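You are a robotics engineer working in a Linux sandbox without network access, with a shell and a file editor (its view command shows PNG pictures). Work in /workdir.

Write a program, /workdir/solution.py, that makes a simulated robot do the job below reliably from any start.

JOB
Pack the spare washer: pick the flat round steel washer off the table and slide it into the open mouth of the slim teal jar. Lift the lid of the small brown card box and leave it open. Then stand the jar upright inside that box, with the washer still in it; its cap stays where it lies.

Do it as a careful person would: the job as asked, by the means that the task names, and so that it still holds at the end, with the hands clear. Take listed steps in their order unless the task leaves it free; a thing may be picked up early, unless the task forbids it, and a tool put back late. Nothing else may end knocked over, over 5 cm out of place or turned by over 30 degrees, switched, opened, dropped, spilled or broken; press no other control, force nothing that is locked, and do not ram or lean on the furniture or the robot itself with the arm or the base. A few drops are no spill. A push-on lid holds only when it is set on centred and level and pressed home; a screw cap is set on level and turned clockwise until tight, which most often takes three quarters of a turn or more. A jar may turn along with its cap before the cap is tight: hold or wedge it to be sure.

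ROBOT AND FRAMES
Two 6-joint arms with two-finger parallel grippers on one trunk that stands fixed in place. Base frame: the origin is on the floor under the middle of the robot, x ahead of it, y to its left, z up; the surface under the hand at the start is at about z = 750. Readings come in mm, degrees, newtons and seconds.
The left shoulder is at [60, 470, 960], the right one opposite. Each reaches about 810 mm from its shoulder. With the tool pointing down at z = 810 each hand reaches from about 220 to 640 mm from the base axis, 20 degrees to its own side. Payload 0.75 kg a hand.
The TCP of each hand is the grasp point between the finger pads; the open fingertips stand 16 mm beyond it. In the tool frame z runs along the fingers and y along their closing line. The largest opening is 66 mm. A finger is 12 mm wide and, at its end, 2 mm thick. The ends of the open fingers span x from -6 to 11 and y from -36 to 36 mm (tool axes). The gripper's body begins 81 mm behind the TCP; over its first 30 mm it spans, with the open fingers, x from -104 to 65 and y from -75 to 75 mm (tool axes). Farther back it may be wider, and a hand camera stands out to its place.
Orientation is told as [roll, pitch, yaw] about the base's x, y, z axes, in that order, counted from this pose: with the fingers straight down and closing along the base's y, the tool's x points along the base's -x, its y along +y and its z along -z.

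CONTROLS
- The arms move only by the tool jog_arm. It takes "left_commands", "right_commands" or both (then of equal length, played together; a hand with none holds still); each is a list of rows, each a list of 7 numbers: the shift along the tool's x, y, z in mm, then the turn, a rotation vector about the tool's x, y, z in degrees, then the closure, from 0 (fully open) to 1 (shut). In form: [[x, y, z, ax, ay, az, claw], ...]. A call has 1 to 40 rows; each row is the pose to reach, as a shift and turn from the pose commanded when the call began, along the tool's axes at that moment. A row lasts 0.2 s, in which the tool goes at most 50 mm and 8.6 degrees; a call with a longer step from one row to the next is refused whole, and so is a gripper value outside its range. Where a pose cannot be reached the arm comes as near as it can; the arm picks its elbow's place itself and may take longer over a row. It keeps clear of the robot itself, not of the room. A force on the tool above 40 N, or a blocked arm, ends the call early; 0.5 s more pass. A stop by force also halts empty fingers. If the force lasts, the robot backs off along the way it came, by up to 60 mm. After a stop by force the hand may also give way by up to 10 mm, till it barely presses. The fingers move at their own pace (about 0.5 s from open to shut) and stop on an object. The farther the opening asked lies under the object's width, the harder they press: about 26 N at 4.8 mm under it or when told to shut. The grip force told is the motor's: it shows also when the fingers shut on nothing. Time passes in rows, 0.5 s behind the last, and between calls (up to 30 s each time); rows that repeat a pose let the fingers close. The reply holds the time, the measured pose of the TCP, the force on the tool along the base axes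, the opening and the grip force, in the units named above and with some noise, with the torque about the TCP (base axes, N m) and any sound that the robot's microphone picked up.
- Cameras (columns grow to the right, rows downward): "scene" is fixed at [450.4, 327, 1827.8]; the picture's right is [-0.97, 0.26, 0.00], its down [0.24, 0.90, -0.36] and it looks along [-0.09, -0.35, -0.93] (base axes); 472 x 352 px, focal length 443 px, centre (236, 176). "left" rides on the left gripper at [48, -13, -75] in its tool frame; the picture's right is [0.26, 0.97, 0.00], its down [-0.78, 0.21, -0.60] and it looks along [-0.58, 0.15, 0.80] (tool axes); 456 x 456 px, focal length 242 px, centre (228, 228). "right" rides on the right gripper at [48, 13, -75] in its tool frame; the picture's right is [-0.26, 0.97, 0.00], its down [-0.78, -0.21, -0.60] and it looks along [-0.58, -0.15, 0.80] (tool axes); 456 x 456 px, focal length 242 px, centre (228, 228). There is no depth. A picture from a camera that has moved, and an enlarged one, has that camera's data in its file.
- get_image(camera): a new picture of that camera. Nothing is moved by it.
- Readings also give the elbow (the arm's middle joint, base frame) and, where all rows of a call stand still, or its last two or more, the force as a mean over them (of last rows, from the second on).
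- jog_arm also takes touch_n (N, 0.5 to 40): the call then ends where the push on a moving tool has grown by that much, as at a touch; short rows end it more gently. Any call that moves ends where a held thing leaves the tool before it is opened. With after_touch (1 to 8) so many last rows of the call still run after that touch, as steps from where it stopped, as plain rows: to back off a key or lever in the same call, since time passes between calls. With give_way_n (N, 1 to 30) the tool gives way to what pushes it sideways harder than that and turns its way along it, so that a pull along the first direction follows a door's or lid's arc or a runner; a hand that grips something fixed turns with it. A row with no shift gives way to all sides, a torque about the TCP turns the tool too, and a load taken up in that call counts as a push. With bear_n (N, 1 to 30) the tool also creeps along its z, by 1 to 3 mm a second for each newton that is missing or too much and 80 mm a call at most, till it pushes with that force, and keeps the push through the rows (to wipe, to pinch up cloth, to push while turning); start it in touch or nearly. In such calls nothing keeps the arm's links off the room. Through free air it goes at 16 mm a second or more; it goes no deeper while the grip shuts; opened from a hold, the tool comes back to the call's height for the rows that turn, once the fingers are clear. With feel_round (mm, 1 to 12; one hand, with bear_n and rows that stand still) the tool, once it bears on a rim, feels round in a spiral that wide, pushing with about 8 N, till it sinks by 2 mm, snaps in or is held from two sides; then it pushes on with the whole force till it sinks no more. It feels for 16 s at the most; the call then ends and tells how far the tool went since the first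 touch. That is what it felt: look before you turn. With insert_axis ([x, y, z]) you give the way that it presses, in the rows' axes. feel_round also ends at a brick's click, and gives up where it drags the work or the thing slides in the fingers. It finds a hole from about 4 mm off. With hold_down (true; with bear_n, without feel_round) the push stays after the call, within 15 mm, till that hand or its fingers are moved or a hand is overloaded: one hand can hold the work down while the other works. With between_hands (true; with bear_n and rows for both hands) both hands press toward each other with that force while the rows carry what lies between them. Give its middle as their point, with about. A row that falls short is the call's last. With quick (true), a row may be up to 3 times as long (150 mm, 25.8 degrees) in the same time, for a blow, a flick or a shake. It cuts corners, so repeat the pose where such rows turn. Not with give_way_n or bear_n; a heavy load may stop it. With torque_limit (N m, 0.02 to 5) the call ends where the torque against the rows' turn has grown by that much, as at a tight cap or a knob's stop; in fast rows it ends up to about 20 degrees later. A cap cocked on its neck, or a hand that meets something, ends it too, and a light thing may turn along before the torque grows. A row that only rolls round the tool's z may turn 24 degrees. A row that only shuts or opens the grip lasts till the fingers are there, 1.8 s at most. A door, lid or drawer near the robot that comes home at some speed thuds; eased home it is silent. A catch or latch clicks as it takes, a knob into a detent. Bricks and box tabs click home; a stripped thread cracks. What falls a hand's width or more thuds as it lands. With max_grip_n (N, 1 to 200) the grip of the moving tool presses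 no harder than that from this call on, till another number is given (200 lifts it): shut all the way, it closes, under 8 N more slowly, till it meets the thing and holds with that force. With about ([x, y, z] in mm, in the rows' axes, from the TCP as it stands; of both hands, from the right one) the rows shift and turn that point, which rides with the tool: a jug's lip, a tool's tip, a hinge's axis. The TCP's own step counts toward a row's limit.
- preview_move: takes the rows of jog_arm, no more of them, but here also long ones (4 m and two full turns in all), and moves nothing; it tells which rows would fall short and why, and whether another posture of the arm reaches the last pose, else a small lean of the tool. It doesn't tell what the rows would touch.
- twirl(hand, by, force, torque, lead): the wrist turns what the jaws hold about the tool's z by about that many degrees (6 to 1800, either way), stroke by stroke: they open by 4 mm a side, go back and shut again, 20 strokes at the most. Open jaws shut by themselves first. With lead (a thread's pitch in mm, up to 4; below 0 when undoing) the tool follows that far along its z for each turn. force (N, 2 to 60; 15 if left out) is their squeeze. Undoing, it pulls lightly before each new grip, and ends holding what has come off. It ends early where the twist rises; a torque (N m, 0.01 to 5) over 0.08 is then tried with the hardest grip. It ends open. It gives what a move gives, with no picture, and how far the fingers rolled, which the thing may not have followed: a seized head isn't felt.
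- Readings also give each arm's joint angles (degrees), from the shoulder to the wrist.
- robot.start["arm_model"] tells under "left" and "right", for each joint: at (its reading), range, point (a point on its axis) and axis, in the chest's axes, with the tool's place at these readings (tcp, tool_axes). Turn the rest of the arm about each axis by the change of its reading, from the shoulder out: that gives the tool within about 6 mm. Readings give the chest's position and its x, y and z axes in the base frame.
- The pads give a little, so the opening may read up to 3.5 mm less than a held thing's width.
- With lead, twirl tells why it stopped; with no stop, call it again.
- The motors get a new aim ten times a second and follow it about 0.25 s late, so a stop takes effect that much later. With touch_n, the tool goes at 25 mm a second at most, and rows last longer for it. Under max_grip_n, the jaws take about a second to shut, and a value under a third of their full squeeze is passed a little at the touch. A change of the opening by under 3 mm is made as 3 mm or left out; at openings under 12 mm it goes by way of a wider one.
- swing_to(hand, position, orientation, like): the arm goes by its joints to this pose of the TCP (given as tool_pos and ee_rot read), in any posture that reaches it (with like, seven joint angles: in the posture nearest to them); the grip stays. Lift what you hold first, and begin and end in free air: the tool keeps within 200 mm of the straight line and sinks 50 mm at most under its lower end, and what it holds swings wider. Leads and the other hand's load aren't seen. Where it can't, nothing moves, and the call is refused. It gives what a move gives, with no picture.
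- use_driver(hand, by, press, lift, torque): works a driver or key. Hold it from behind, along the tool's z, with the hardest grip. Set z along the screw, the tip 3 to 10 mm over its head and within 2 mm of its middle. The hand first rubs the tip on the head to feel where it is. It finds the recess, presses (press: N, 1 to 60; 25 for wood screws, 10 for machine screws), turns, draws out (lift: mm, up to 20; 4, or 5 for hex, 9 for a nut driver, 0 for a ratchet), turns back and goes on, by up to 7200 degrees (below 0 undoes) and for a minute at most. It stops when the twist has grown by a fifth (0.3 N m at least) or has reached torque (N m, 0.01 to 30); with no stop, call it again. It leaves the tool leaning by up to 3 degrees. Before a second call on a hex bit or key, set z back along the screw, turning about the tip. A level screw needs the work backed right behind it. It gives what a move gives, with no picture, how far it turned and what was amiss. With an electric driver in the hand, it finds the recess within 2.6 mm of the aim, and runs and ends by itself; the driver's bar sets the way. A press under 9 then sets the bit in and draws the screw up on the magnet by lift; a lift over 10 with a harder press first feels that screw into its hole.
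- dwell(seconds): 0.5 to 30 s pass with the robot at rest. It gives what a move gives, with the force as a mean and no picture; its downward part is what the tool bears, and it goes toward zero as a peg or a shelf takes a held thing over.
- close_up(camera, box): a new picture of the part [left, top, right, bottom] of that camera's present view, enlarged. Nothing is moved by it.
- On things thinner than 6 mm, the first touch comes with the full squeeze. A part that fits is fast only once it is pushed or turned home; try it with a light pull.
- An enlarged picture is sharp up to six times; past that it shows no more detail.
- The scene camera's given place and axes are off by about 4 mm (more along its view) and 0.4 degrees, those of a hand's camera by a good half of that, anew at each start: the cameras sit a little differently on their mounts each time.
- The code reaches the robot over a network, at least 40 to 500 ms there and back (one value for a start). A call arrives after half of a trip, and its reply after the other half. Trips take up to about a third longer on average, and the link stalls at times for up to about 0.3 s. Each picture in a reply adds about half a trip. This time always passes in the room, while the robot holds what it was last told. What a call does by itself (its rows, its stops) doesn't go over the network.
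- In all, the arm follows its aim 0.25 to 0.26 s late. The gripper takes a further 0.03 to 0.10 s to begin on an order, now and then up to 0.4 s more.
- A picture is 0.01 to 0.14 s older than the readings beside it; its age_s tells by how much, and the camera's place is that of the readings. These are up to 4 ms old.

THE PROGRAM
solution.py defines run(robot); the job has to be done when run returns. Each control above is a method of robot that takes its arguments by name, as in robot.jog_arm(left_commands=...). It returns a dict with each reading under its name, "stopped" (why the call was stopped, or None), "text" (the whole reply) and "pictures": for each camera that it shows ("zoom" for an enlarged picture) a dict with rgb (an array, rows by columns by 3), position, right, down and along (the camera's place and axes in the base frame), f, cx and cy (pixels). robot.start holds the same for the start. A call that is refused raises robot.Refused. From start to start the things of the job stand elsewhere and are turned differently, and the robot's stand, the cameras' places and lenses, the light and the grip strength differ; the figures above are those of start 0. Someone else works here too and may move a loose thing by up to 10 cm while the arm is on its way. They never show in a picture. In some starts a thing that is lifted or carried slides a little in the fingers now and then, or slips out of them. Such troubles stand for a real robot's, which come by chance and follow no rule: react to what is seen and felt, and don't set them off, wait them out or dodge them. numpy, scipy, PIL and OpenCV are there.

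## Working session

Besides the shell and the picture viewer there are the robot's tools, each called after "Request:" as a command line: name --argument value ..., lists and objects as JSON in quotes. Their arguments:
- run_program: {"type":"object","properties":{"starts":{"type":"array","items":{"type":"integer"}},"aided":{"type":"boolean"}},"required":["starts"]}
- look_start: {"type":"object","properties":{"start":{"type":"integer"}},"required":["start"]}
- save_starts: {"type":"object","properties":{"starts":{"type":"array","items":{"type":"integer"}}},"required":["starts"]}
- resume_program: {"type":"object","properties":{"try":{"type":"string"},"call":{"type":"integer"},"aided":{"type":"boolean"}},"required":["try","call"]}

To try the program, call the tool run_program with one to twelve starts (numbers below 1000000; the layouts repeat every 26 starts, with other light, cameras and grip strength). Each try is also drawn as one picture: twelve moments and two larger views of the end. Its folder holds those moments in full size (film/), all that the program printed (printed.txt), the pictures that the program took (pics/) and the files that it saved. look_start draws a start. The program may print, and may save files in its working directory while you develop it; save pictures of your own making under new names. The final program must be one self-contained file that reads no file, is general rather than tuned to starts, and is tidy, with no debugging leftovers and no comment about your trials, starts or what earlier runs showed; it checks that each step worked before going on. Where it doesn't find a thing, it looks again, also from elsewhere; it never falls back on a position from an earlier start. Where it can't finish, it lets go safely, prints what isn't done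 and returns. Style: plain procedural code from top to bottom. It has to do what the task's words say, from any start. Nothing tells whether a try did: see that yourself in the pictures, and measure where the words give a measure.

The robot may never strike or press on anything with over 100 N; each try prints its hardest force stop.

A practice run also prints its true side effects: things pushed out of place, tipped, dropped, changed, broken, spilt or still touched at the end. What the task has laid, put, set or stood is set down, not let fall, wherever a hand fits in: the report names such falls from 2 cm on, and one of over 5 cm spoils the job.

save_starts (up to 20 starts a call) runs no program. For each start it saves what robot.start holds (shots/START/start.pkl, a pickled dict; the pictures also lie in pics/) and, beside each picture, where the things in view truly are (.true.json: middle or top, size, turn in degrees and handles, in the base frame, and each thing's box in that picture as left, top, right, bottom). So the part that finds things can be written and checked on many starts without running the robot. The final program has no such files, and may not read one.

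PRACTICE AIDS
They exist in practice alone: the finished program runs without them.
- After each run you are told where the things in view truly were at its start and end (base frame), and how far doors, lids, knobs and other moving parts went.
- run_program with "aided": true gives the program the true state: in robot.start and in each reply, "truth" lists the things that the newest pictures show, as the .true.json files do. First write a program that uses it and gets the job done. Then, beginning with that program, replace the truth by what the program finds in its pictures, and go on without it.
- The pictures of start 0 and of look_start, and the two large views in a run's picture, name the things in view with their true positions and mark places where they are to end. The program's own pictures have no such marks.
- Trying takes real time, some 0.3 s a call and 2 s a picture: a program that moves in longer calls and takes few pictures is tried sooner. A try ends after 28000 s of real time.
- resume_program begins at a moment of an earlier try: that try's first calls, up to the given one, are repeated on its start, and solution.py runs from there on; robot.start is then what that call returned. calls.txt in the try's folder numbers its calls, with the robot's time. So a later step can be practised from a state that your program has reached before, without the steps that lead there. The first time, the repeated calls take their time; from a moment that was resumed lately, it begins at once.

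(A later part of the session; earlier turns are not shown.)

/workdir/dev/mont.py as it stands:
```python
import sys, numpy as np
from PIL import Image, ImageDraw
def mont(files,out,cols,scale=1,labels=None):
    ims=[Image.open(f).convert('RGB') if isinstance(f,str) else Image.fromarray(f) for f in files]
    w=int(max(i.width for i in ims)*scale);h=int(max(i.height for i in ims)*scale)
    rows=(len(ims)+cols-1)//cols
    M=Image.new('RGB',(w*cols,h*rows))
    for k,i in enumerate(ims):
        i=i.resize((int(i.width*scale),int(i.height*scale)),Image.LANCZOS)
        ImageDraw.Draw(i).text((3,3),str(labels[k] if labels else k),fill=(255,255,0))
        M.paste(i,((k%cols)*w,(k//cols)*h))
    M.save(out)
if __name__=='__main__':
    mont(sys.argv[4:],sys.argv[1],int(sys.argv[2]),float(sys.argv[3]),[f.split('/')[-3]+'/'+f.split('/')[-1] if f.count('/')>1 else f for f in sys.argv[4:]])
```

```bash
cd /workdir; cat src/g_jar.py src/h_run.py src/z_dev.py; cat dev/build.sh
```

```text
# ---------------------------------------------------------------- the jar
# While the jar is held, state["held"] has the hand, the grip (the jar's pose in the tool frame), the doubt
# about that (a covariance) and the way of its foot from where it stood to above the box.  The other hand watches.

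CARRY_HEIGHT, OVER_RIM, DEEP_ENOUGH = 25.0, BOX_H + 20, BOX_H - 15
JAR_ENDS = [[0, 0, 0], [0, 0, JAR_H]]


def jar_in_hand(state):
    pose, grip = hand_pose(state, state["held"]["hand"]), state["held"]["grip"]
    return placed(pose, grip[0]), pose[1] @ grip[1]


def foot_in_box(state):
    return seen_from(state["box"], jar_in_hand(state)[0])


def grip_for(pitch):
    """The jar's pose in the tool frame when the fingers lie on both sides of its neck."""
    rotation = hand_down(0, pitch).T
    return np.array([2.5, 0, 8]) - (JAR_H - 5) * rotation[:, 2], rotation


def holding_pose(hand, grip, foot, twist=0.0):
    """The tool's pose that holds the jar upright over a point, pointing away from the shoulder but for a twist."""
    axis = grip[1][:, 2]
    ahead = unit(np.cross([0, 1, 0], axis))
    rotation = rot_z(heading(foot - shoulder_of(hand)) + twist) @ np.array([ahead, np.cross(axis, ahead), axis])
    return foot - rotation @ grip[0], rotation


def gaps_round_jar(state, feet):
    """The level gap from a jar on each of these feet to the box with its open lid and to the cap."""
    local = seen_from(state["box"], feet)[:, :2]
    gaps = [np.linalg.norm(np.maximum(abs(local - [middle, 0]) - [half, BOX_Y], 0), axis=1)
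            for middle, half in ((0, BOX_X), (-BOX_X - 32, 24))]
    gaps += [np.linalg.norm(feet[:, :2] - cap, axis=1) - CAP_R for cap in state["caps"]]
    return np.min(gaps, 0) - JAR_R


def ways_to_box(state):
    """Ways for the jar's foot with their costs: low to beside the box, clear of the lid, then up and over it."""
    box, start = state["box"], state["jar"][0]
    options = []
    for azimuth in range(-90, 91, 15):
        beside = eye_at(box[0], heading(box[1][:, 0]) + azimuth, 0, 125) + 15 * box[1][:, 0]
        for detour in [(start + beside) / 2] + [eye_at(box[0], angle, 0, 175) for angle in range(0, 360, 30)]:
            low = np.vstack([np.linspace(start, detour, 7), np.linspace(detour, beside, 7)[1:]])
            gaps = gaps_round_jar(state, low)
            if gaps.min() > min(25, gaps[0] - 1):
                length = np.linalg.norm(np.diff(low, axis=0), axis=1).sum()
                high = [beside + OVER_RIM * UP, placed(box, [6, 0, OVER_RIM])]
                options.append((length / 4 + abs(azimuth) / 16, np.vstack([low + CARRY_HEIGHT * UP, high])))
    return options


def plan_carry(state):
    """The hand, the grip and the way with which the jar can be both taken and stood in the box."""
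    ends = [state["jar"][0], state["box"][0] + 15 * UP, state["box"][0] + (OVER_RIM + 10) * UP]

    def room_along(hand, pitch, feet):
        return room_in(postures_for(state, hand, [holding_pose(hand, grip_for(pitch), foot) for foot in feet]))

    ways = ways_to_box(state)
    options = [(2 * abs(pitch - 34) + cost, hand, pitch, way) for hand in SIDE for pitch in range(10, 76, 5)
               if room_along(hand, pitch, ends) > 0.3 for cost, way in ways]
    plan = cheapest(options, lambda hand, pitch, way: room_along(hand, pitch, [*ends, *way[::2], way[-2]]))
    if plan is None:
        raise Trouble("no hand can take the jar to the box")
    return {"hand": plan[0], "grip": grip_for(plan[1]), "way": plan[2], "doubt": np.diag([60.0, 60.0, 0.0]) ** 2}


def pick_up_jar(state):
    held = plan_carry(state)
    hand = held["hand"]

    def back(distance, higher=0.0):
        position, rotation = holding_pose(hand, held["grip"], state["jar"][0])
        return position - distance * rotation[:, 2] + higher * UP, rotation

    park(state, other(hand))
    travel(state, hand, joints_to_reach(state, hand, back(100, 10)))
    fix_on(state, hand, "jar", first=True)
    settle_on(state, hand, "jar", back(45, 5), 2.5)
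    settle_on(state, hand, "jar", back(0), 1.8, 30)
    if np.linalg.norm((state["jar"][0] - held["way"][0])[:2]) > 15:
        raise Trouble("the jar has been moved")
    shut_on(state, hand, 2 * NECK_R, "jar")
    pose = hand_pose(state, hand)
    state["held"] = dict(held, grip=(seen_from(pose, state["jar"][0]) * [1, 0, 1], pose[1].T))


def carry(state, feet, speed):
    """Carries the upright jar over these points."""
    hand, grip = state["held"]["hand"], state["held"]["grip"]
    stopped = glide(state, hand, [holding_pose(hand, grip, foot) for foot in feet], speed)
    state["jar"] = jar_in_hand(state)
    if not holds(state, hand):
        raise Trouble("the jar slipped out of the fingers")
    if stopped:
        raise Trouble("the jar has met something")


def watching_postures(state, hand):
    """Two postures in which a free hand sees the box: from aside, and as much along its long walls as can be."""
    box, middle = state["box"], state["box"][0] + 90 * UP
    shown = np.vstack([corners_of("box", box), corners_of("jar", (middle - 30 * UP, box[1]))[::3]])

    def best(cost_of):
        eyes = []
        for azimuth, elevation, distance in product(range(-170, 171, 10), (18, 33), (280, 350, 430, 520, 620)):
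            eye = eye_at(middle, heading(box[1][:, 0]) + azimuth, elevation, distance)
            hidden = gap_to_jar(np.column_stack([np.linspace(eye, middle, 20), np.full(20, 10)]), state["jar"]) < 0
            if np.linalg.norm(eye - shoulder_of(hand)) < 750:
                eyes.append((cost_of(azimuth, hidden) + distance / 20 - elevation / 5, eye))
        joints = posture_to_look(state, hand, eyes, middle, sights=(2.0, 0.6), shown=shown)
        if joints is None:
            raise Trouble("no camera can get a view of the box")
        return joints

    along = best(lambda azimuth, hidden: 0.7 * abs(abs(azimuth) - 85))
    facing = heading(seen_from(box, placed(pose_at_joints(state, hand, along), state[hand]["camera"]["eye"])))
    aside = best(lambda azimuth, hidden: 15 * hidden - 90 * min(abs(np.sin(np.radians(azimuth - facing))), 0.75))
    return aside, along


def walls_facing(box, eye):
    """The corners of those walls and of the lid that show an eye their outer side."""
    x, y, z = seen_from(box, eye)
    walls = [block(*np.sign([x, x]) * BOX_X, -BOX_Y, BOX_Y, 0, BOX_H)] * int(abs(x) > BOX_X)
    walls += [block(-BOX_X, BOX_X, *np.sign([y, y]) * BOX_Y, 0, BOX_H)] * int(abs(y) > BOX_Y)
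    if heading([x + BOX_X, z - BOX_H]) % 360 > box[2]:
        walls.append(box_parts(box[2])[1])
    return [placed(box, wall) for wall in walls]


def sight_jar(state, hand, first=False):
    """One view of box and jar from a hand; returns the eye, the jar's foot and its top in the box's frame."""
    box, jar, tcp = state["box"], state["jar"], hand_pose(state, hand)[0]
    doubt = 22 + 0.1 * np.linalg.norm(box[0] - tcp) if first else 10.0
    view = take_view(state, hand, np.vstack([corners_of("box", box), corners_of("jar", jar)]), doubt)
    tilt = 3.0 if first else 1.0
    box_view = dict(view, hidden=view["hidden"] | (cv2.dilate(view["maps"][..., 2], np.ones((7, 7))) > 0.25))
    seen_box, share = align([box_view], box_outline, box, tcp, [doubt / 2] * 3 + [tilt, tilt, 2 * tilt, 2], doubt, 8)
    note(box_view, "box", box, seen_box, share, "watch")  # DEV
    if share < LEAST_SHARE["box"]:
        raise Trouble("the box is not where it was seen")
    for wall in walls_facing(seen_box, view["eye"]):
        hide(view, wall)
    guess = carried_over(jar, box, seen_box)
    seen_jar, share = align([view], jar_outline, guess, placed(guess, [0, 0, JAR_H]),
                            [doubt / 2] * 3 + [1.5 * tilt, 1.5 * tilt, 0], doubt, 8)
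    note(view, "jar", guess, seen_jar, share, "watch")  # DEV
    if share < LEAST_SHARE["jar"]:
        raise Trouble("the jar is not where it should be")
    correct_hand(state, hand, "box", seen_box)
    return seen_from(seen_box, [view["eye"], *placed(seen_jar, JAR_ENDS)])


def correct_grip(state, sight):
    """Corrects the jar's pose in the fingers by a sight, which counts far more across its line than along it.

    The height is left to the arm's readings.
    """
    held, ends = state["held"], seen_from(state["box"], placed(jar_in_hand(state), JAR_ENDS))
    line = unit((sight[1] - sight[0]) * [1, 1, 0])
    doubt = held["doubt"] + np.diag([1.0, 1.0, 0.0])
    gain = doubt @ np.linalg.inv(doubt + 400 * np.outer(line, line) + 0.4 * np.eye(3))
    foot, top = placed(state["box"], ends + (sight[1:] - ends) @ gain.T)
    pose = hand_pose(state, held["hand"])
    state["jar"] = foot, turn(np.degrees(np.cross(UP, unit(top - foot))))
    held["grip"], held["doubt"] = (seen_from(pose, foot), pose[1].T @ state["jar"][1]), doubt - gain @ doubt
    print("   foot", foot_in_box(state), "seen", sight[1], "tilt", (state["box"][1].T @ state["jar"][1][:, 2])[:2] * 57.3, "eye", sight[0], true_foot())  # DEV


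def carry_beside_box(state):
    """Carries the jar to beside the box; returns the postures from which the other hand is to watch it."""
    hand, grip, way = (state["held"][key] for key in ("hand", "grip", "way"))
    carry(state, way[:-2], 60)
    for foot in (*way[-2:], state["box"][0]):
        pose = holding_pose(hand, grip, foot)
        state[hand]["reserved"] += [arm_balls(hand, pose, joints=joints_to_reach(state, hand, pose)),
                                    [[*(foot + z * UP), JAR_R] for z in range(20, int(JAR_H), 30)]]
    return watching_postures(state, other(hand))


def lower_till_borne(state):
    """Lowers the jar in small steps till two in a row fall short, or three while it is still high."""
    place, short = jar_in_hand(state)[0][:2], 0
    for _ in range(20):
        height = jar_in_hand(state)[0][2]
        carry(state, [np.append(place, height - 4)], 15)
        print("   down", height - jar_in_hand(state)[0][2], foot_in_box(state), true_foot())  # DEV
        short = short + 1 if jar_in_hand(state)[0][2] > height - 2.4 else 0
        if short >= 2 + (height > TABLE + DEEP_ENOUGH - 5):
            return


def enter_box(state, aside, along):
    """Lowers the jar between the box's long walls, which leave it a millimetre on each side, till it is borne.

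    Where it catches on the rim, it is lifted and tried again, in the end a little off the middle.
    """
    hand, watcher = state["held"]["hand"], other(state["held"]["hand"])

    def look_from(posture):
        travel(state, watcher, posture, 150)
        correct_grip(state, sight_jar(state, watcher, first=True))

    def go_to(x, z):
        carry(state, [placed(state["box"], [x, np.clip(foot_in_box(state)[1], -4, 4), z])], 20)
        correct_grip(state, sight_jar(state, watcher))

    look_from(aside)
    carry(state, state["held"]["way"][-2:], 50)
    for x in (0, 0, 1.5, -1.5, 3, -3):
        go_to(3, BOX_H + 16)
        look_from(along)
        for z in (BOX_H + 10, BOX_H + 5):
            go_to(x, z)
        for _ in range(4):
            miss = x - foot_in_box(state)[0]
            if abs(miss) < 0.8:
                break
            nudge(state, hand, state["held"]["grip"][0], 0.8 * miss * state["box"][1][:, 0])
            print("   nudge", miss, x - foot_in_box(state)[0])  # DEV
        go_to(x, BOX_H - 9)
        if foot_in_box(state)[2] < BOX_H - 4:
            lower_till_borne(state)
            if sight_jar(state, watcher)[1][2] < DEEP_ENOUGH:
                return
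        print("! caught", foot_in_box(state), true_foot())  # DEV
        go_to(foot_in_box(state)[0], OVER_RIM)
        look_from(aside)
    raise Trouble("the jar does not go into the box")


def bed_jar_in(state):
    """Twists the jar to and fro under a light push, so that loose parts in the box settle flat under it."""
    hand, grip = state["held"]["hand"], state["held"]["grip"]
    poses = [holding_pose(hand, grip, jar_in_hand(state)[0] - 6 * UP, twist) for twist in (0, 9, -9, 9, -9, 9, -9, 0)]
    if room_in(postures_for(state, hand, poses)) > 0.3:
        touch_down(state, hand, poses, 80)
    state["jar"] = jar_in_hand(state)
    print("   bedded", foot_in_box(state), state["readings"][hand + "_contact_force"], true_foot())  # DEV


def let_jar_go(state):
    hand, state["held"] = state["held"]["hand"], None
    set_fingers(state, hand, FULL_OPENING)
    position, rotation = hand_pose(state, hand)
    glide(state, hand, [(position - back * rotation[:, 2] + up * UP, rotation) for back, up in ((20, 20), (75, 30))], 40)


def set_jar_down(state):
    """Stands the jar where it is if it is deep in the box, else back where it came from."""
    way, foot, within = state["held"]["way"], jar_in_hand(state)[0], foot_in_box(state)
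    if abs(within[0]) > BOX_X or abs(within[1]) > BOX_Y or within[2] > DEEP_ENOUGH:
        nearest = np.argmin(np.linalg.norm(way - foot, axis=1))
        carry(state, [np.append(foot[:2], way[nearest][2]), *way[nearest::-1]], 50)
    lower_till_borne(state)
    let_jar_go(state)


def check_jar_in_box(state, hand, first):
    _, foot, top = sight_jar(state, hand, first)
    print("end", foot, top, state["box"][2], true_foot())  # DEV
    if abs(foot[0]) > 15 or abs(foot[1]) > BOX_Y - 15 or foot[2] > DEEP_ENOUGH or unit(top - foot)[2] < 0.985:
        raise Trouble("the jar does not stand in the box")


def stand_jar_in_box(state):
    find_jar_and_cap(state)
    if np.linalg.norm(state["jar"][0] - state["box"][0]) < BOX_Y - 10:
        watcher = min(SIDE, key=lambda hand: np.linalg.norm(state["box"][0] - shoulder_of(hand)))
        travel(state, watcher, watching_postures(state, watcher)[state["attempt"] % 2])
        check_jar_in_box(state, watcher, first=True)
        return
    find(state, "box")
    if state["box"][2] < 90:
        open_lid(state)
    pick_up_jar(state)
    watcher = other(state["held"]["hand"])
    enter_box(state, *carry_beside_box(state))
    bed_jar_in(state)
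    let_jar_go(state)
    check_jar_in_box(state, watcher, first=False)


# ---------------------------------------------------------------- the job

def back_off(state):
    """Sets a held jar down and takes the empty hands up and out of the way, so that a step can begin."""
    if state["held"] is not None and holds(state, state["held"]["hand"]):
        set_jar_down(state)
    if state["held"] is not None:
        state["jar"], state["held"] = on_table(jar_in_hand(state)[0]), None
    for hand in free_hands(state):
        state[hand]["reserved"] = []
        joints = read_joints(state, hand)
        higher = raised(hand, joints, min(tool_at(hand, joints)[0][2] + 70, TABLE + JAR_H + 90))
        if higher[1] < joints[1]:
            follow(state, hand, postures_between(hand, joints, higher, 70))
        if state[hand]["claw"]:
            set_fingers(state, hand, FULL_OPENING)
    for hand in free_hands(state):
        park(state, hand)


def hands_clear(state):
    """Leaves both hands empty and away from the things."""
    for hand in SIDE:
        if holds(state, hand) and state["held"] is None:
            lay_washer_back(state, hand)
    back_off(state)


def accomplish(state, step):
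    """Tries a step till its own check passes, six times at the most; tells whether it did."""
    for attempt in range(6):
        state["attempt"] = attempt
        try:
            back_off(state)
            step(state)
            return True
        except (Trouble, state["robot"].Refused) as trouble:
            print("Trouble:", trouble)
    return False


def run(robot):
    state = new_state(robot)
    for hand in SIDE:
        calibrate_camera(state, hand)
    undone = [(put_washer_in_jar, "putting the washer into the jar"), (open_lid, "opening the box's lid"),
              (stand_jar_in_box, "standing the jar in the box")]
    while undone and accomplish(state, undone[0][0]):
        undone.pop(0)
    if not accomplish(state, hands_clear):
        undone.append((hands_clear, "taking the hands clear"))
    print("Not done: " + "; ".join(words for _, words in undone) if undone else "The job is done.")


import pickle, traceback
np.set_printoptions(precision=1, suppress=True, linewidth=200)
DEBUG, LOG = [], []
_print, _out = print, open('dev.txt', 'w')
def print(*a):
    _print(*a, file=_out, flush=True)
    if str(a[0]).startswith(('Trouble', 'Not done', 'The job', '!')): _print('c%d' % (len(LOG) - 1), *a)
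class Recorder:
    def __init__(self, robot): self._r = robot; self.start = robot.start; self.Refused = robot.Refused; self.n = 0; LOG.append(('start', {}, robot.start))
    def complete(self):
        if len(self.start.get('pictures') or {}) < 3 or 'left_tool_pos' not in self.start:
            self.start = dict(self._r.dwell(seconds=0.5))
            self.start['pictures'] = {c: self._r.get_image(camera=c)['pictures'][c] for c in ('scene', 'left', 'right')}
        return self
    def __getattr__(self, name):
        f = getattr(self._r, name)
        def call(**kw):
            r = f(**kw); self.n += 1
            LOG.append((name, kw, {k: v for k, v in r.items() if k != 'pictures'}))
            if r.get('stopped'): print('! stopped:', r['stopped'][:90])
            for l in r['text'].split('\n'):
                if l.startswith('heard'): print('  call', self.n, l)
            return r
        return call
_make_view = make_view
def make_view(picture, *a):
    v = _make_view(picture, *a); v['rgb'] = picture['rgb']; return v
def truth(name):
    for _, _, r in LOG[::-1]:
        for t in r.get('truth') or []:
            if t['name'] == name: return t
def true_foot():
    j, l = truth('teal ribbed jar'), truth('bolt box lid')
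    if not (j and l): return ''
    ax = unit(np.array(l['axis'])); v = np.array([-ax[1], ax[0], 0])
    g = truth('spares box'); box = on_table(g['top'], heading(v))
    t = truth('teal jar')
    return 'true centre %s foot %s z %s tilt %s lid %s' % (seen_from(box, j['centre']), t and seen_from(box, t['top']), j['foot_top_z'], j['tilt'], l['now'])
def note(view, thing, before, after, share, tag):
    print('%2d c%d' % (len(DEBUG), len(LOG) - 1), tag, thing, round(share, 2), after[0] - before[0], turn_vector(after[1] @ before[1].T), *np.round(after[2:], 1))
    DEBUG.append(({k: v.copy() if k == 'hidden' else v for k, v in view.items() if k not in ('maps', 'colours')}, thing, before, after, tag, len(LOG) - 1))
def dev_dump():
    for n, (view, thing, before, after, tag, _) in enumerate(DEBUG):
        im = view['rgb'].copy()
        for pose, col in ((before, (0, 0, 255)), (after, (255, 0, 0))):
            _, px, _, _ = outline_in_view(view, OUTLINES[thing], pose)
            for p, o in zip(px, in_sight(view, px)):
                if o: cv2.circle(im, (int(p[0]), int(p[1])), 1, col, -1)
        cv2.putText(im, '%d %s' % (n, tag), (4, im.shape[0] - 8), 0, .7, (255, 255, 0), 2)
        cv2.imwrite('fit_%02d.jpg' % n, im[..., ::-1])
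    pickle.dump({'log': LOG, 'fits': DEBUG}, open('log.pkl', 'wb'))
_run = run
def run(robot):
    try: _run(Recorder(robot).complete())
    finally: dev_dump()

def true_box():
    l = truth('bolt box lid'); ax = unit(np.array(l['axis'])); v = np.array([-ax[1], ax[0], 0])
    return (*on_table(np.array(l['pivot']) + 36 * v, heading(v)), l['now']), l['pivot'][2], (truth('bolt box') or {}).get('tilt')
#!/bin/bash
# build.sh [experiment.py] : development build;  build.sh final : clean build
cd /workdir
if [ "$1" = final ]; then cat src/[a-y]_*.py | grep -v '# DEV$' > solution.py
else cat src/[a-y]_*.py $1 src/z_dev.py > solution.py; fi
python3 -m py_compile solution.py
```

```bash
cd /workdir; cp -r src src_bak4; ls runs | tail -15; grep -v "settle\|error" runs/030_start55/dev.txt | cut -c1-220 | head -150
```

```text
027_start57
028_start57
029_start57
030_start55
030_start58
030_start62
030_start64
030_start65
030_start66
030_start67
030_start68
030_start69
030_start70
030_start71
030_start72
 0 c5 search scene jar 0.97 [9.6 4.2 0.4] [-0.5 -0.2 -0.2]
caps [array([598., -76.])]
 1 c8 search scene box 0.84 [ 16.2 -10.8   0.7] [-0.4 -0.1  0.6] 0.0
 2 c10 search scene washer 1.0 [-0.4 -0.9  0.1] [-0. -0. -0.]
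chosen ['right', 0, 0, 0] 1.5
 3 c12 fix right washer 1.0 [-8.6 27.1  0.1] [ 1.2  0.7 -0. ]
 4 c14 fix right washer 1.0 [-0.1 -1.2  0.1] [-0.1 -0.1  0. ]
 5 c18 fix right washer 1.0 [ 0.8 -0.9  0.8] [0.  0.2 0. ]
 6 c20 fix right washer 1.0 [ 0.3 -0.3  0.1] [ 0.1 -0.   0. ]
 7 c23 fix right washer 1.0 [0.5 0.3 0.2] [ 0.2 -0.1  0. ]
washer miss [ 1.9 -0.4  0.5] [2.6, 3.1, 12.7]
shut on washer 22.1
chosen ['right', 0, 55, 0] 1.29
 8 c27 fix right jar 0.86 [-7.7  1.6  3. ] [ 1.   2.3 -0. ]
 9 c29 fix right jar 0.82 [-0.3 -1.2 -0.2] [-0.   0.2 -0. ]
  call 31 heard: thud
10 c36 fix left jar 0.57 [-12.2  13.6   0.9] [ 0.2  1.6 -0. ]
11 c39 fix left jar 0.84 [  5.8 -10.2   1.1] [-3.4 -1.7 -0. ]
12 c40 inside jar 0 [0. 0. 0.] [0. 0. 0.]
washer on floor 0.63603044 3.7535737
13 c44 search scene jar 0.95 [9.6 0.2 0.3] [-0.6 -0.2  0. ]
caps [array([598., -76.])]
14 c47 search scene box 0.91 [ 12.8 -11.5  -0. ] [-0.1  0.   0.2] 0.0
15 c49 inspect box 0.97 [4.6 8.4 3.4] [ 3.3 -3.6 -2. ] 1.7
label 0.26588988304138184 0.7176111936569214
lid 0.0 ((array([568.3, 328.4, 750. ]), array([[-0.9,  0.3,  0. ],
       [-0.3, -0.9, -0. ],
       [-0. ,  0. ,  1. ]]), -0.0), 800.0, 0)
chosen ['left', 0, 42, 0, 0, -1] 1.5
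16 c51 fix left box 1.0 [-14.9  -2.9  -5.5] [ 0.7  4.3 -1. ] 0.0
17 c53 fix left box 0.95 [-0.9  0.9  0.4] [-1.3  1.1  0.1] 0.0
18 c56 fix left box 0.88 [-0.8  0.5 -0.2] [-0.   0.1  0.2] -0.0
19 c63 search scene box 0.85 [ 12.8 -15.8  -0.1] [ 0.1  0.1 -0.4] 0.0
20 c65 inspect box 0.97 [19.6  6.2 11.7] [ 0.3 -3.2  0.6] -0.0
label 0.26610690355300903 0.7684319019317627
lid 0.0 ((array([569.1, 328.8, 750. ]), array([[-0.9,  0.3,  0. ],
       [-0.3, -0.9, -0. ],
       [-0. ,  0. ,  1. ]]), 119.3), 800.0, 0)
chosen ['left', 0, 42, 0, 0, -1] 1.5
21 c67 fix left box 0.99 [-13.   -3.1  -7.8] [ 0.3  2.8 -1.2] 0.0
22 c69 fix left box 0.93 [-3.6  0.3 -0.1] [-0.5  0.3  0.5] -0.0
23 c71 fix left box 0.91 [-0.9  0.8 -0.4] [-0.6  0.1 -0.1] 0.0
24 c73 fix left box 0.92 [-0.2 -0.2 -0.2] [-0.1  0.   0.1] 0.0
25 c80 search scene box 0.88 [ 12.9 -16.   -0.2] [ 0.2  0.1 -0. ] 0.0
26 c82 inspect box 0.98 [19.5  8.  15.9] [ 1.1 -3.6  1.1] -0.0
label 0.2849322557449341 0.7747179865837097
lid 0.0 ((array([569.1, 328.8, 750. ]), array([[-0.9,  0.3,  0. ],
       [-0.3, -0.9, -0. ],
       [-0. ,  0. ,  1. ]]), 121.3), 800.0, 0)
Trouble: the lid stands at only 0 degrees
27 c86 search scene jar 0.94 [9.6 4.1 0.3] [-0.6 -0.2 -0.3]
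caps [array([598., -76.])]
28 c89 search scene box 0.9 [ 12.7 -15.8  -0.3] [0.3 0.2 0.1] 0.0
29 c91 inspect box 0.95 [-0.2 -0.1 -1.1] [ 0.5 -0.1 -0.2] -0.0
label 0.2702299654483795 0.7017892003059387
lid 0.0 ((array([569.1, 328.8, 750. ]), array([[-0.9,  0.3,  0. ],
       [-0.3, -0.9, -0. ],
       [-0. ,  0. ,  1. ]]), 121.3), 800.0, 0)
chosen ['left', 0, 42, 0, 0, -1] 1.5
30 c93 fix left box 0.97 [-14.7  -3.8  -8.4] [-0.3  3.1 -1.2] 0.0
31 c95 fix left box 0.87 [-3.1  0.9  0.1] [-0.4  0.5  0.2] 0.0
32 c97 fix left box 0.91 [-1.1  0.5 -1. ] [-1.  -0.  -0.2] 0.0
33 c99 fix left box 0.9 [ 0.  -0.   0.1] [-0.1 -0.   0.2] 0.0
34 c109 search scene box 0.88 [ 12.9 -16.   -0.2] [ 0.2  0.1 -0.1] 0.0
35 c111 inspect box 0.91 [13.9  4.7 10.5] [ 1.4 -2.8  0.9] -0.0
label 0.2522852420806885 0.7386154532432556
lid 0.0 ((array([569.1, 328.8, 750. ]), array([[-0.9,  0.3,  0. ],
       [-0.3, -0.9, -0. ],
       [-0. ,  0. ,  1. ]]), 122.0), 800.0, 0)
chosen ['left', 0, 42, 0, 0, -1] 1.5
36 c113 fix left box 0.98 [-11.   -0.6  -7.5] [ 0.4  2.5 -1.2] 0.0
37 c115 fix left box 0.95 [-3.6  0.  -0.3] [-0.8  0.2  0.4] 0.0
38 c117 fix left box 0.9 [-0.9  0.8 -1. ] [-0.9 -0.   0.2] 0.0
39 c127 search scene box 0.87 [ 12.9 -16.   -0.2] [0.2 0.1 0. ] 0.0
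40 c129 inspect box 0.99 [13.8  3.7 10.4] [ 1.4 -3.1  0.5] -0.0
label 0.25631189346313477 0.720188558101654
lid 0.0 ((array([569.1, 328.8, 750. ]), array([[-0.9,  0.3,  0. ],
       [-0.3, -0.9, -0. ],
       [-0. ,  0. ,  1. ]]), 122.0), 800.0, 0)
Trouble: the lid stands at only 0 degrees
41 c133 search scene jar 0.94 [9.6 0.2 0.3] [-0.6 -0.2 -0.2]
caps [array([598., -76.])]
42 c136 search scene box 0.9 [ 12.8 -15.8  -0.3] [ 0.3  0.2 -0. ] 0.0
43 c138 inspect box 0.98 [3.  2.6 1. ] [ 0.5 -0.5  0.4] -0.0
label 0.2750762701034546 0.6943175792694092
lid 0.0 ((array([569.1, 328.8, 750. ]), array([[-0.9,  0.3,  0. ],
       [-0.3, -0.9, -0. ],
       [-0. ,  0. ,  1. ]]), 122.0), 800.0, 0)
chosen ['left', 0, 42, 0, 0, -1] 1.5
44 c140 fix left box 0.97 [-14.4  -3.2  -8.2] [-0.5  3.2 -1.2] 0.0
45 c142 fix left box 0.91 [-2.9  0.9 -0.1] [-0.6  0.4  0.2] 0.0
46 c145 fix left box 0.9 [-1.5  0.4  0.1] [-0.1  0.3  0.1] 0.0
47 c152 search scene box 0.85 [ 12.9 -16.   -0.2] [0.2 0.1 0. ] 0.0
48 c154 inspect box 0.95 [21.1  7.  13.7] [ 0.6 -3.4  0.9] -0.4
label 0.27305665612220764 0.7124444246292114
lid 0.0 ((array([569.1, 328.8, 750. ]), array([[-0.9,  0.3,  0. ],
       [-0.3, -0.9, -0. ],
       [-0. ,  0. ,  1. ]]), 122.0), 800.0, 0)
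chosen ['left', 0, 42, 0, 0, -1] 1.5
49 c156 fix left box 0.99 [-14.8  -4.5  -8. ] [ 0.1  3.  -1.5] -0.0
50 c159 fix left box 0.92 [-4.6  1.2  0.1] [-0.4  0.4  0.5] -0.0
51 c161 fix left box 0.88 [-0.3 -0.2 -1.3] [-0.9 -0.1 -0.1] 0.0
52 c163 fix left box 0.9 [-0.3  0.1  0.3] [-0.1  0.  -0.1] 0.0
53 c170 search scene box 0.9 [ 12.8 -16.   -0.2] [0.2 0.1 0. ] 0.0
54 c172 inspect box 0.89 [20.9 10.3 13.8] [ 1.2 -3.4  1.1] -0.2
label 0.21915531158447266 0.7071754336357117
lid 0.0 ((array([569.1, 328.8, 750. ]), array([[-0.9,  0.3,  0. ],
       [-0.3, -0.9, -0. ],
       [-0. ,  0. ,  1. ]]), 122.0), 800.0, 0)
Trouble: the lid stands at only 0 degrees
55 c176 search scene jar 0.95 [9.6 0.2 0.3] [-0.6 -0.2 -0.1]
caps [array([598., -76.])]
56 c179 search scene box 0.91 [ 12.8 -15.7  -0.3] [ 0.3  0.2 -0. ] 0.0
57 c181 inspect box 0.96 [-1.9 -0.1 -0.1] [ 0.7 -0.1  0. ] -0.0
label 0.2638687789440155 0.7066123485565186
lid 0.0 ((array([569.1, 328.8, 750. ]), array([[-0.9,  0.3,  0. ],
       [-0.3, -0.9, -0. ],
       [-0. ,  0. ,  1. ]]), 122.0), 800.0, 0)
chosen ['left', 0, 42, 0, 0, -1] 1.5
58 c183 fix left box 0.97 [-14.1  -5.1  -8.4] [-0.4  3.2 -1.5] 0.0
59 c185 fix left box 0.93 [-3.8  0.9 -0.1] [-0.5  0.4  0.3] -0.0
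60 c187 fix left box 0.89 [-1.1  0.5 -1. ] [-0.8 -0.  -0. ] 0.0
61 c192 fix left box 0.84 [0.3 0.3 0.9] [0.  0.  0.1] 0.0
62 c199 search scene box 0.86 [ 12.8 -16.   -0.2] [ 0.2  0.2 -0. ] 0.0
63 c201 inspect box 0.97 [13.7  3.2 10.4] [ 1.1 -2.8  0.6] -0.0
label 0.2516452968120575 0.7432587146759033
lid 0.0 ((array([569.1, 328.8, 750. ]), array([[-0.9,  0.3,  0. ],
       [-0.3, -0.9, -0. ],
       [-0. ,  0. ,  1. ]]), 122.0), 800.0, 0)
chosen ['left', 0, 42, 0, 0, -1] 1.5
64 c203 fix left box 0.94 [-11.5  -0.7  -7.3] [ 0.1  2.7 -1. ] -0.0
65 c205 fix left box 0.91 [-3.5  0.7 -0.8] [-0.3  0.1  0.4] -0.0
66 c209 fix left box 0.89 [-1.4  0.4 -0.8] [-1.  0. -0.] 0.0
67 c211 fix left box 0.86 [ 0.6 -0.3  0.6] [ 0.  -0.2 -0.1] 0.0
68 c219 search scene box 0.85 [ 12.8 -15.9  -0.2] [ 0.2  0.1 -0. ] 0.0
69 c221 inspect box 0.92 [12.9  3.8  9.3] [ 0.9 -2.2  0.6] -0.0
label 0.25829124450683594 0.7288696765899658
lid 0.0 ((array([569.1, 328.8, 750. ]), array([[-0.9,  0.3,  0. ],
       [-0.3, -0.9, -0. ],
       [-0. ,  0. ,  1. ]]), 122.4), 800.0, 0)
Trouble: the lid stands at only 0 degrees
70 c225 search scene jar 0.95 [9.6 0.2 0.3] [-0.6 -0.2 -0. ]
caps [array([598., -76.])]
71 c228 search scene box 0.89 [ 12.8 -15.8  -0.3] [0.3 0.2 0. ] 0.0
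72 c230 inspect box 0.97 [5.6 3.5 2.3] [ 0.5 -1.5  0.5] -0.0
label 0.23070353269577026 0.7105801105499268
lid 0.0 ((array([569.1, 328.8, 750. ]), array([[-0.9,  0.3,  0. ],
       [-0.3, -0.9, -0. ],
       [-0. ,  0. ,  1. ]]), 122.4), 800.0, 0)
chosen ['left', 0, 48, 0, 0, -1] 1.5
```

```bash
cd /workdir; grep -v "settle\|error" runs/030_start65/dev.txt | cut -c1-220 | head -90; ls runs/030_start65; cat dev/refit.py dev/t_insp.py dev/core.py
```

```text
 0 c6 search scene jar 0.96 [ 7.4 -0.5 -0.1] [ 0.5 -0.1 -0. ]
caps [array([742., -88.])]
 1 c9 search scene box 0.92 [ 2.3 -4.4  0.5] [-0.1  0.3 -4.9] -0.0
 2 c11 search scene washer 1.0 [-1.4 -0.5 -0.2] [ 0.1 -0.  -0. ]
chosen ['right', 0, 0, 0] 1.5
 3 c13 fix right washer 1.0 [ -2.6 -20.   -1.4] [-1.3  0.4 -0. ]
 4 c15 fix right washer 1.0 [-0.  -0.   0.5] [-0.1 -0.3 -0. ]
 5 c20 fix right washer 1.0 [ 0.3 -0.6  0.5] [0.1 0.3 0. ]
 6 c23 fix right washer 1.0 [ 0.4 -0.2 -0.2] [ 0.3 -0.   0. ]
washer miss [1.9 0.3 0.3] [2.0, 1.5, 6.1]
shut on washer 22.4
chosen ['right', 0, 60, 0] 1.21
 7 c27 fix right jar 0.89 [ 5.5 -1.3 -3.5] [-0.8 -1.3  0. ]
 8 c29 fix right jar 0.74 [ 0.5 -1.1  0.1] [-0.3  0.1 -0. ]
  call 31 heard: thud
 9 c36 fix left jar 0.96 [  4.8 -28.3   3.2] [-2.2 -1.   0. ]
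10 c38 fix left jar 0.99 [-2.  -0.3  0.1] [ 0.   0.1 -0. ]
11 c39 inside jar 0 [0. 0. 0.] [0. 0. 0.]
washer on floor -0.03720045 3.6773438
Trouble: the washer is not seen in the jar
12 c43 search scene jar 0.99 [ 3.8  4.2 -0.1] [ 0.5 -0.1 -0. ]
caps [array([742., -88.])]
13 c49 fix left jar 0.98 [-1.1 -0.1  0.7] [ 0.   0.1 -0. ]
14 c50 fix left jar 0.99 [ 0.  -0.   0.1] [-0. -0.  0.]
15 c51 inside jar 0 [0. 0. 0.] [0. 0. 0.]
washer on floor -0.04665804 3.5933676
Trouble: the washer is nowhere to be seen
16 c80 search scene jar 1.0 [ 3.8  4.2 -0.1] [ 0.5 -0.1 -0.1]
caps [array([742., -88.])]
17 c85 fix left jar 0.98 [-0.5 -0.3 -0. ] [-0.1  0.1 -0. ]
18 c86 fix left jar 1.0 [-0.1 -0.   0.1] [0. 0. 0.]
19 c87 inside jar 0 [0. 0. 0.] [0. 0. 0.]
washer on floor -0.051200867 3.5486364
Trouble: the washer is nowhere to be seen
20 c113 search scene jar 0.99 [ 3.8  4.2 -0.1] [ 0.5 -0.1 -0.1]
caps [array([742., -88.])]
21 c118 fix left jar 0.98 [ 0.2  0.  -0. ] [-0.1 -0.1 -0. ]
22 c119 fix left jar 0.99 [ 0.  -0.   0.1] [ 0. -0.  0.]
23 c120 inside jar 0 [0. 0. 0.] [0. 0. 0.]
washer on floor -0.04187131 3.5535402
Trouble: the washer is nowhere to be seen
24 c149 search scene jar 0.97 [ 3.8  4.2 -0.1] [ 0.5 -0.1 -0.1]
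caps [array([742., -88.])]
25 c154 fix left jar 0.98 [-0.5 -0.1  0.1] [0.  0.1 0. ]
26 c155 fix left jar 0.99 [-0. -0.  0.] [-0.  0.  0.]
27 c156 inside jar 0 [0. 0. 0.] [0. 0. 0.]
washer on floor -0.03114891 3.682757
Trouble: the washer is nowhere to be seen
28 c179 search scene jar 1.0 [ 3.8  4.2 -0.1] [ 0.5 -0.1 -0. ]
caps [array([742., -88.])]
29 c184 fix left jar 0.97 [ 0.9 -0.7 -0.6] [ 0.  -0.1  0. ]
30 c185 fix left jar 0.99 [-0. -0.  0.] [0. 0. 0.]
31 c186 inside jar 0 [0. 0. 0.] [0. 0. 0.]
washer on floor -0.03375578 3.5476408
Trouble: the washer is nowhere to be seen
Not done: putting the washer into the jar; opening the box's lid; standing the jar in the box
calls.txt
dev.txt
film
film.png
fit_00.jpg
fit_01.jpg
fit_02.jpg
fit_03.jpg
fit_04.jpg
fit_05.jpg
fit_06.jpg
fit_07.jpg
fit_08.jpg
fit_09.jpg
fit_10.jpg
fit_11.jpg
fit_12.jpg
fit_13.jpg
fit_14.jpg
fit_15.jpg
fit_16.jpg
fit_17.jpg
fit_18.jpg
fit_19.jpg
fit_20.jpg
fit_21.jpg
fit_22.jpg
fit_23.jpg
fit_24.jpg
fit_25.jpg
fit_26.jpg
fit_27.jpg
fit_28.jpg
fit_29.jpg
fit_30.jpg
fit_31.jpg
log.pkl
pics
printed.txt
solution.py
from core import *
import time
def fits(run):
    d=pickle.load(open(f'/workdir/runs/{run}/log.pkl','rb'))
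    out=[]
    for n,(view,thing,before,after,tag,call) in enumerate(d['fits']):
        v=dict(view); w=make_view({'rgb':v['rgb'],'f':1,'cx':0,'cy':0},np.zeros(3),np.eye(3)); v['maps']=w['maps']; v['colours']=w['colours']
        out.append((n,v,thing,before,after,tag,call))
    return out
if __name__=='__main__':
    ims=[]
    for run in sys.argv[2:]:
        for n,v,thing,before,after,tag,call in fits(run):
            if thing!=sys.argv[1] or tag=='inside': continue
            t=time.time()
            if 'scene' in tag: pose,share=align([v],OUTLINES[thing],before,before[0],[20,20,1.2,.4,.4,12],search=10,reach=8)
            else: pose,share=align([v],OUTLINES[thing],before,v['eye'],[8,8,8,2,2,2*(thing=='box')],search=20,reach=8)
            print(run,n,tag,round(share,2),pose[0]-after[0],turn_vector(pose[1]@after[1].T),round(time.time()-t,2))
            ims.append(draw(v,v['rgb'],[(OUTLINES[thing],pose,(255,0,0))]))
    mont(ims[:15],'/workdir/dev/m1.png',5)
from core import *
for run in sorted(glob.glob('/workdir/runs/02[123]*')):
    D=pickle.load(open(run+'/log.pkl','rb'))
    for view,thing,before,after,tag,call in D['fits']:
        if tag!='inspect': continue
        v=dict(make_view({'rgb':view['rgb'],'f':view['f'],'cx':view['centre'][0],'cy':view['centre'][1]},view['eye'],view['axes']),hidden=view['hidden'])
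        tcp=view['eye']+80*view['axes'][2]
        box=before
        G=[(*box[:2], a) for a in range(0,130,15)]+[turned_round(box)]
        F=[align([v], box_outline, g, tcp, [20, 20, 20, 3, 3, 5, 10 * (g[2] > 0)], search=45, reach=9) for g in G]
        print(run[-11:], after[2], ' '.join('%.0f:%.2f'%(f[0][2],f[1]) for f in F))
import glob, sys
exec(compile(''.join(open(f).read() for f in sorted(glob.glob('/workdir/src/[a-y]_*.py'))), 'core_all', 'exec'))
import pickle
DEBUG = []
np.set_printoptions(precision=1, suppress=True, linewidth=200)
from mont import mont
def draw(view, rgb, items):
    im = rgb.copy()
    for outline, pose, col in items:
        pts, px, n, _ = outline_in_view(view, outline, pose)
        ok = in_sight(view, px)
        for p, k, o in zip(px, n, ok):
            if abs(p).max() < 3000: cv2.circle(im, (int(p[0]), int(p[1])), 1 if o else 0, col, -1)
    return im
def box_truth(T):
    l=T['bolt box lid']; ax=np.array(l['axis']); v=np.array([-ax[1],ax[0],0]); v/=np.linalg.norm(v)
    c0=np.array(l['pivot'])+36*v
    if 'bolt box' in T: c0=(c0+np.array(T['bolt box']['centre']))/2
    return (*on_table(c0, heading(v)), 0.0)
def note(*a): pass
```

```bash
cd /workdir; python3 dev/mont.py dev/m1.png 3 1.0 runs/030_start55/fit_{14,15,19,20,21,22}.jpg; python3 dev/mont.py dev/m2.png 3 1.0 runs/030_start65/fit_{09,10,11,15,19,31}.jpg
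```

```text
(no output)
```

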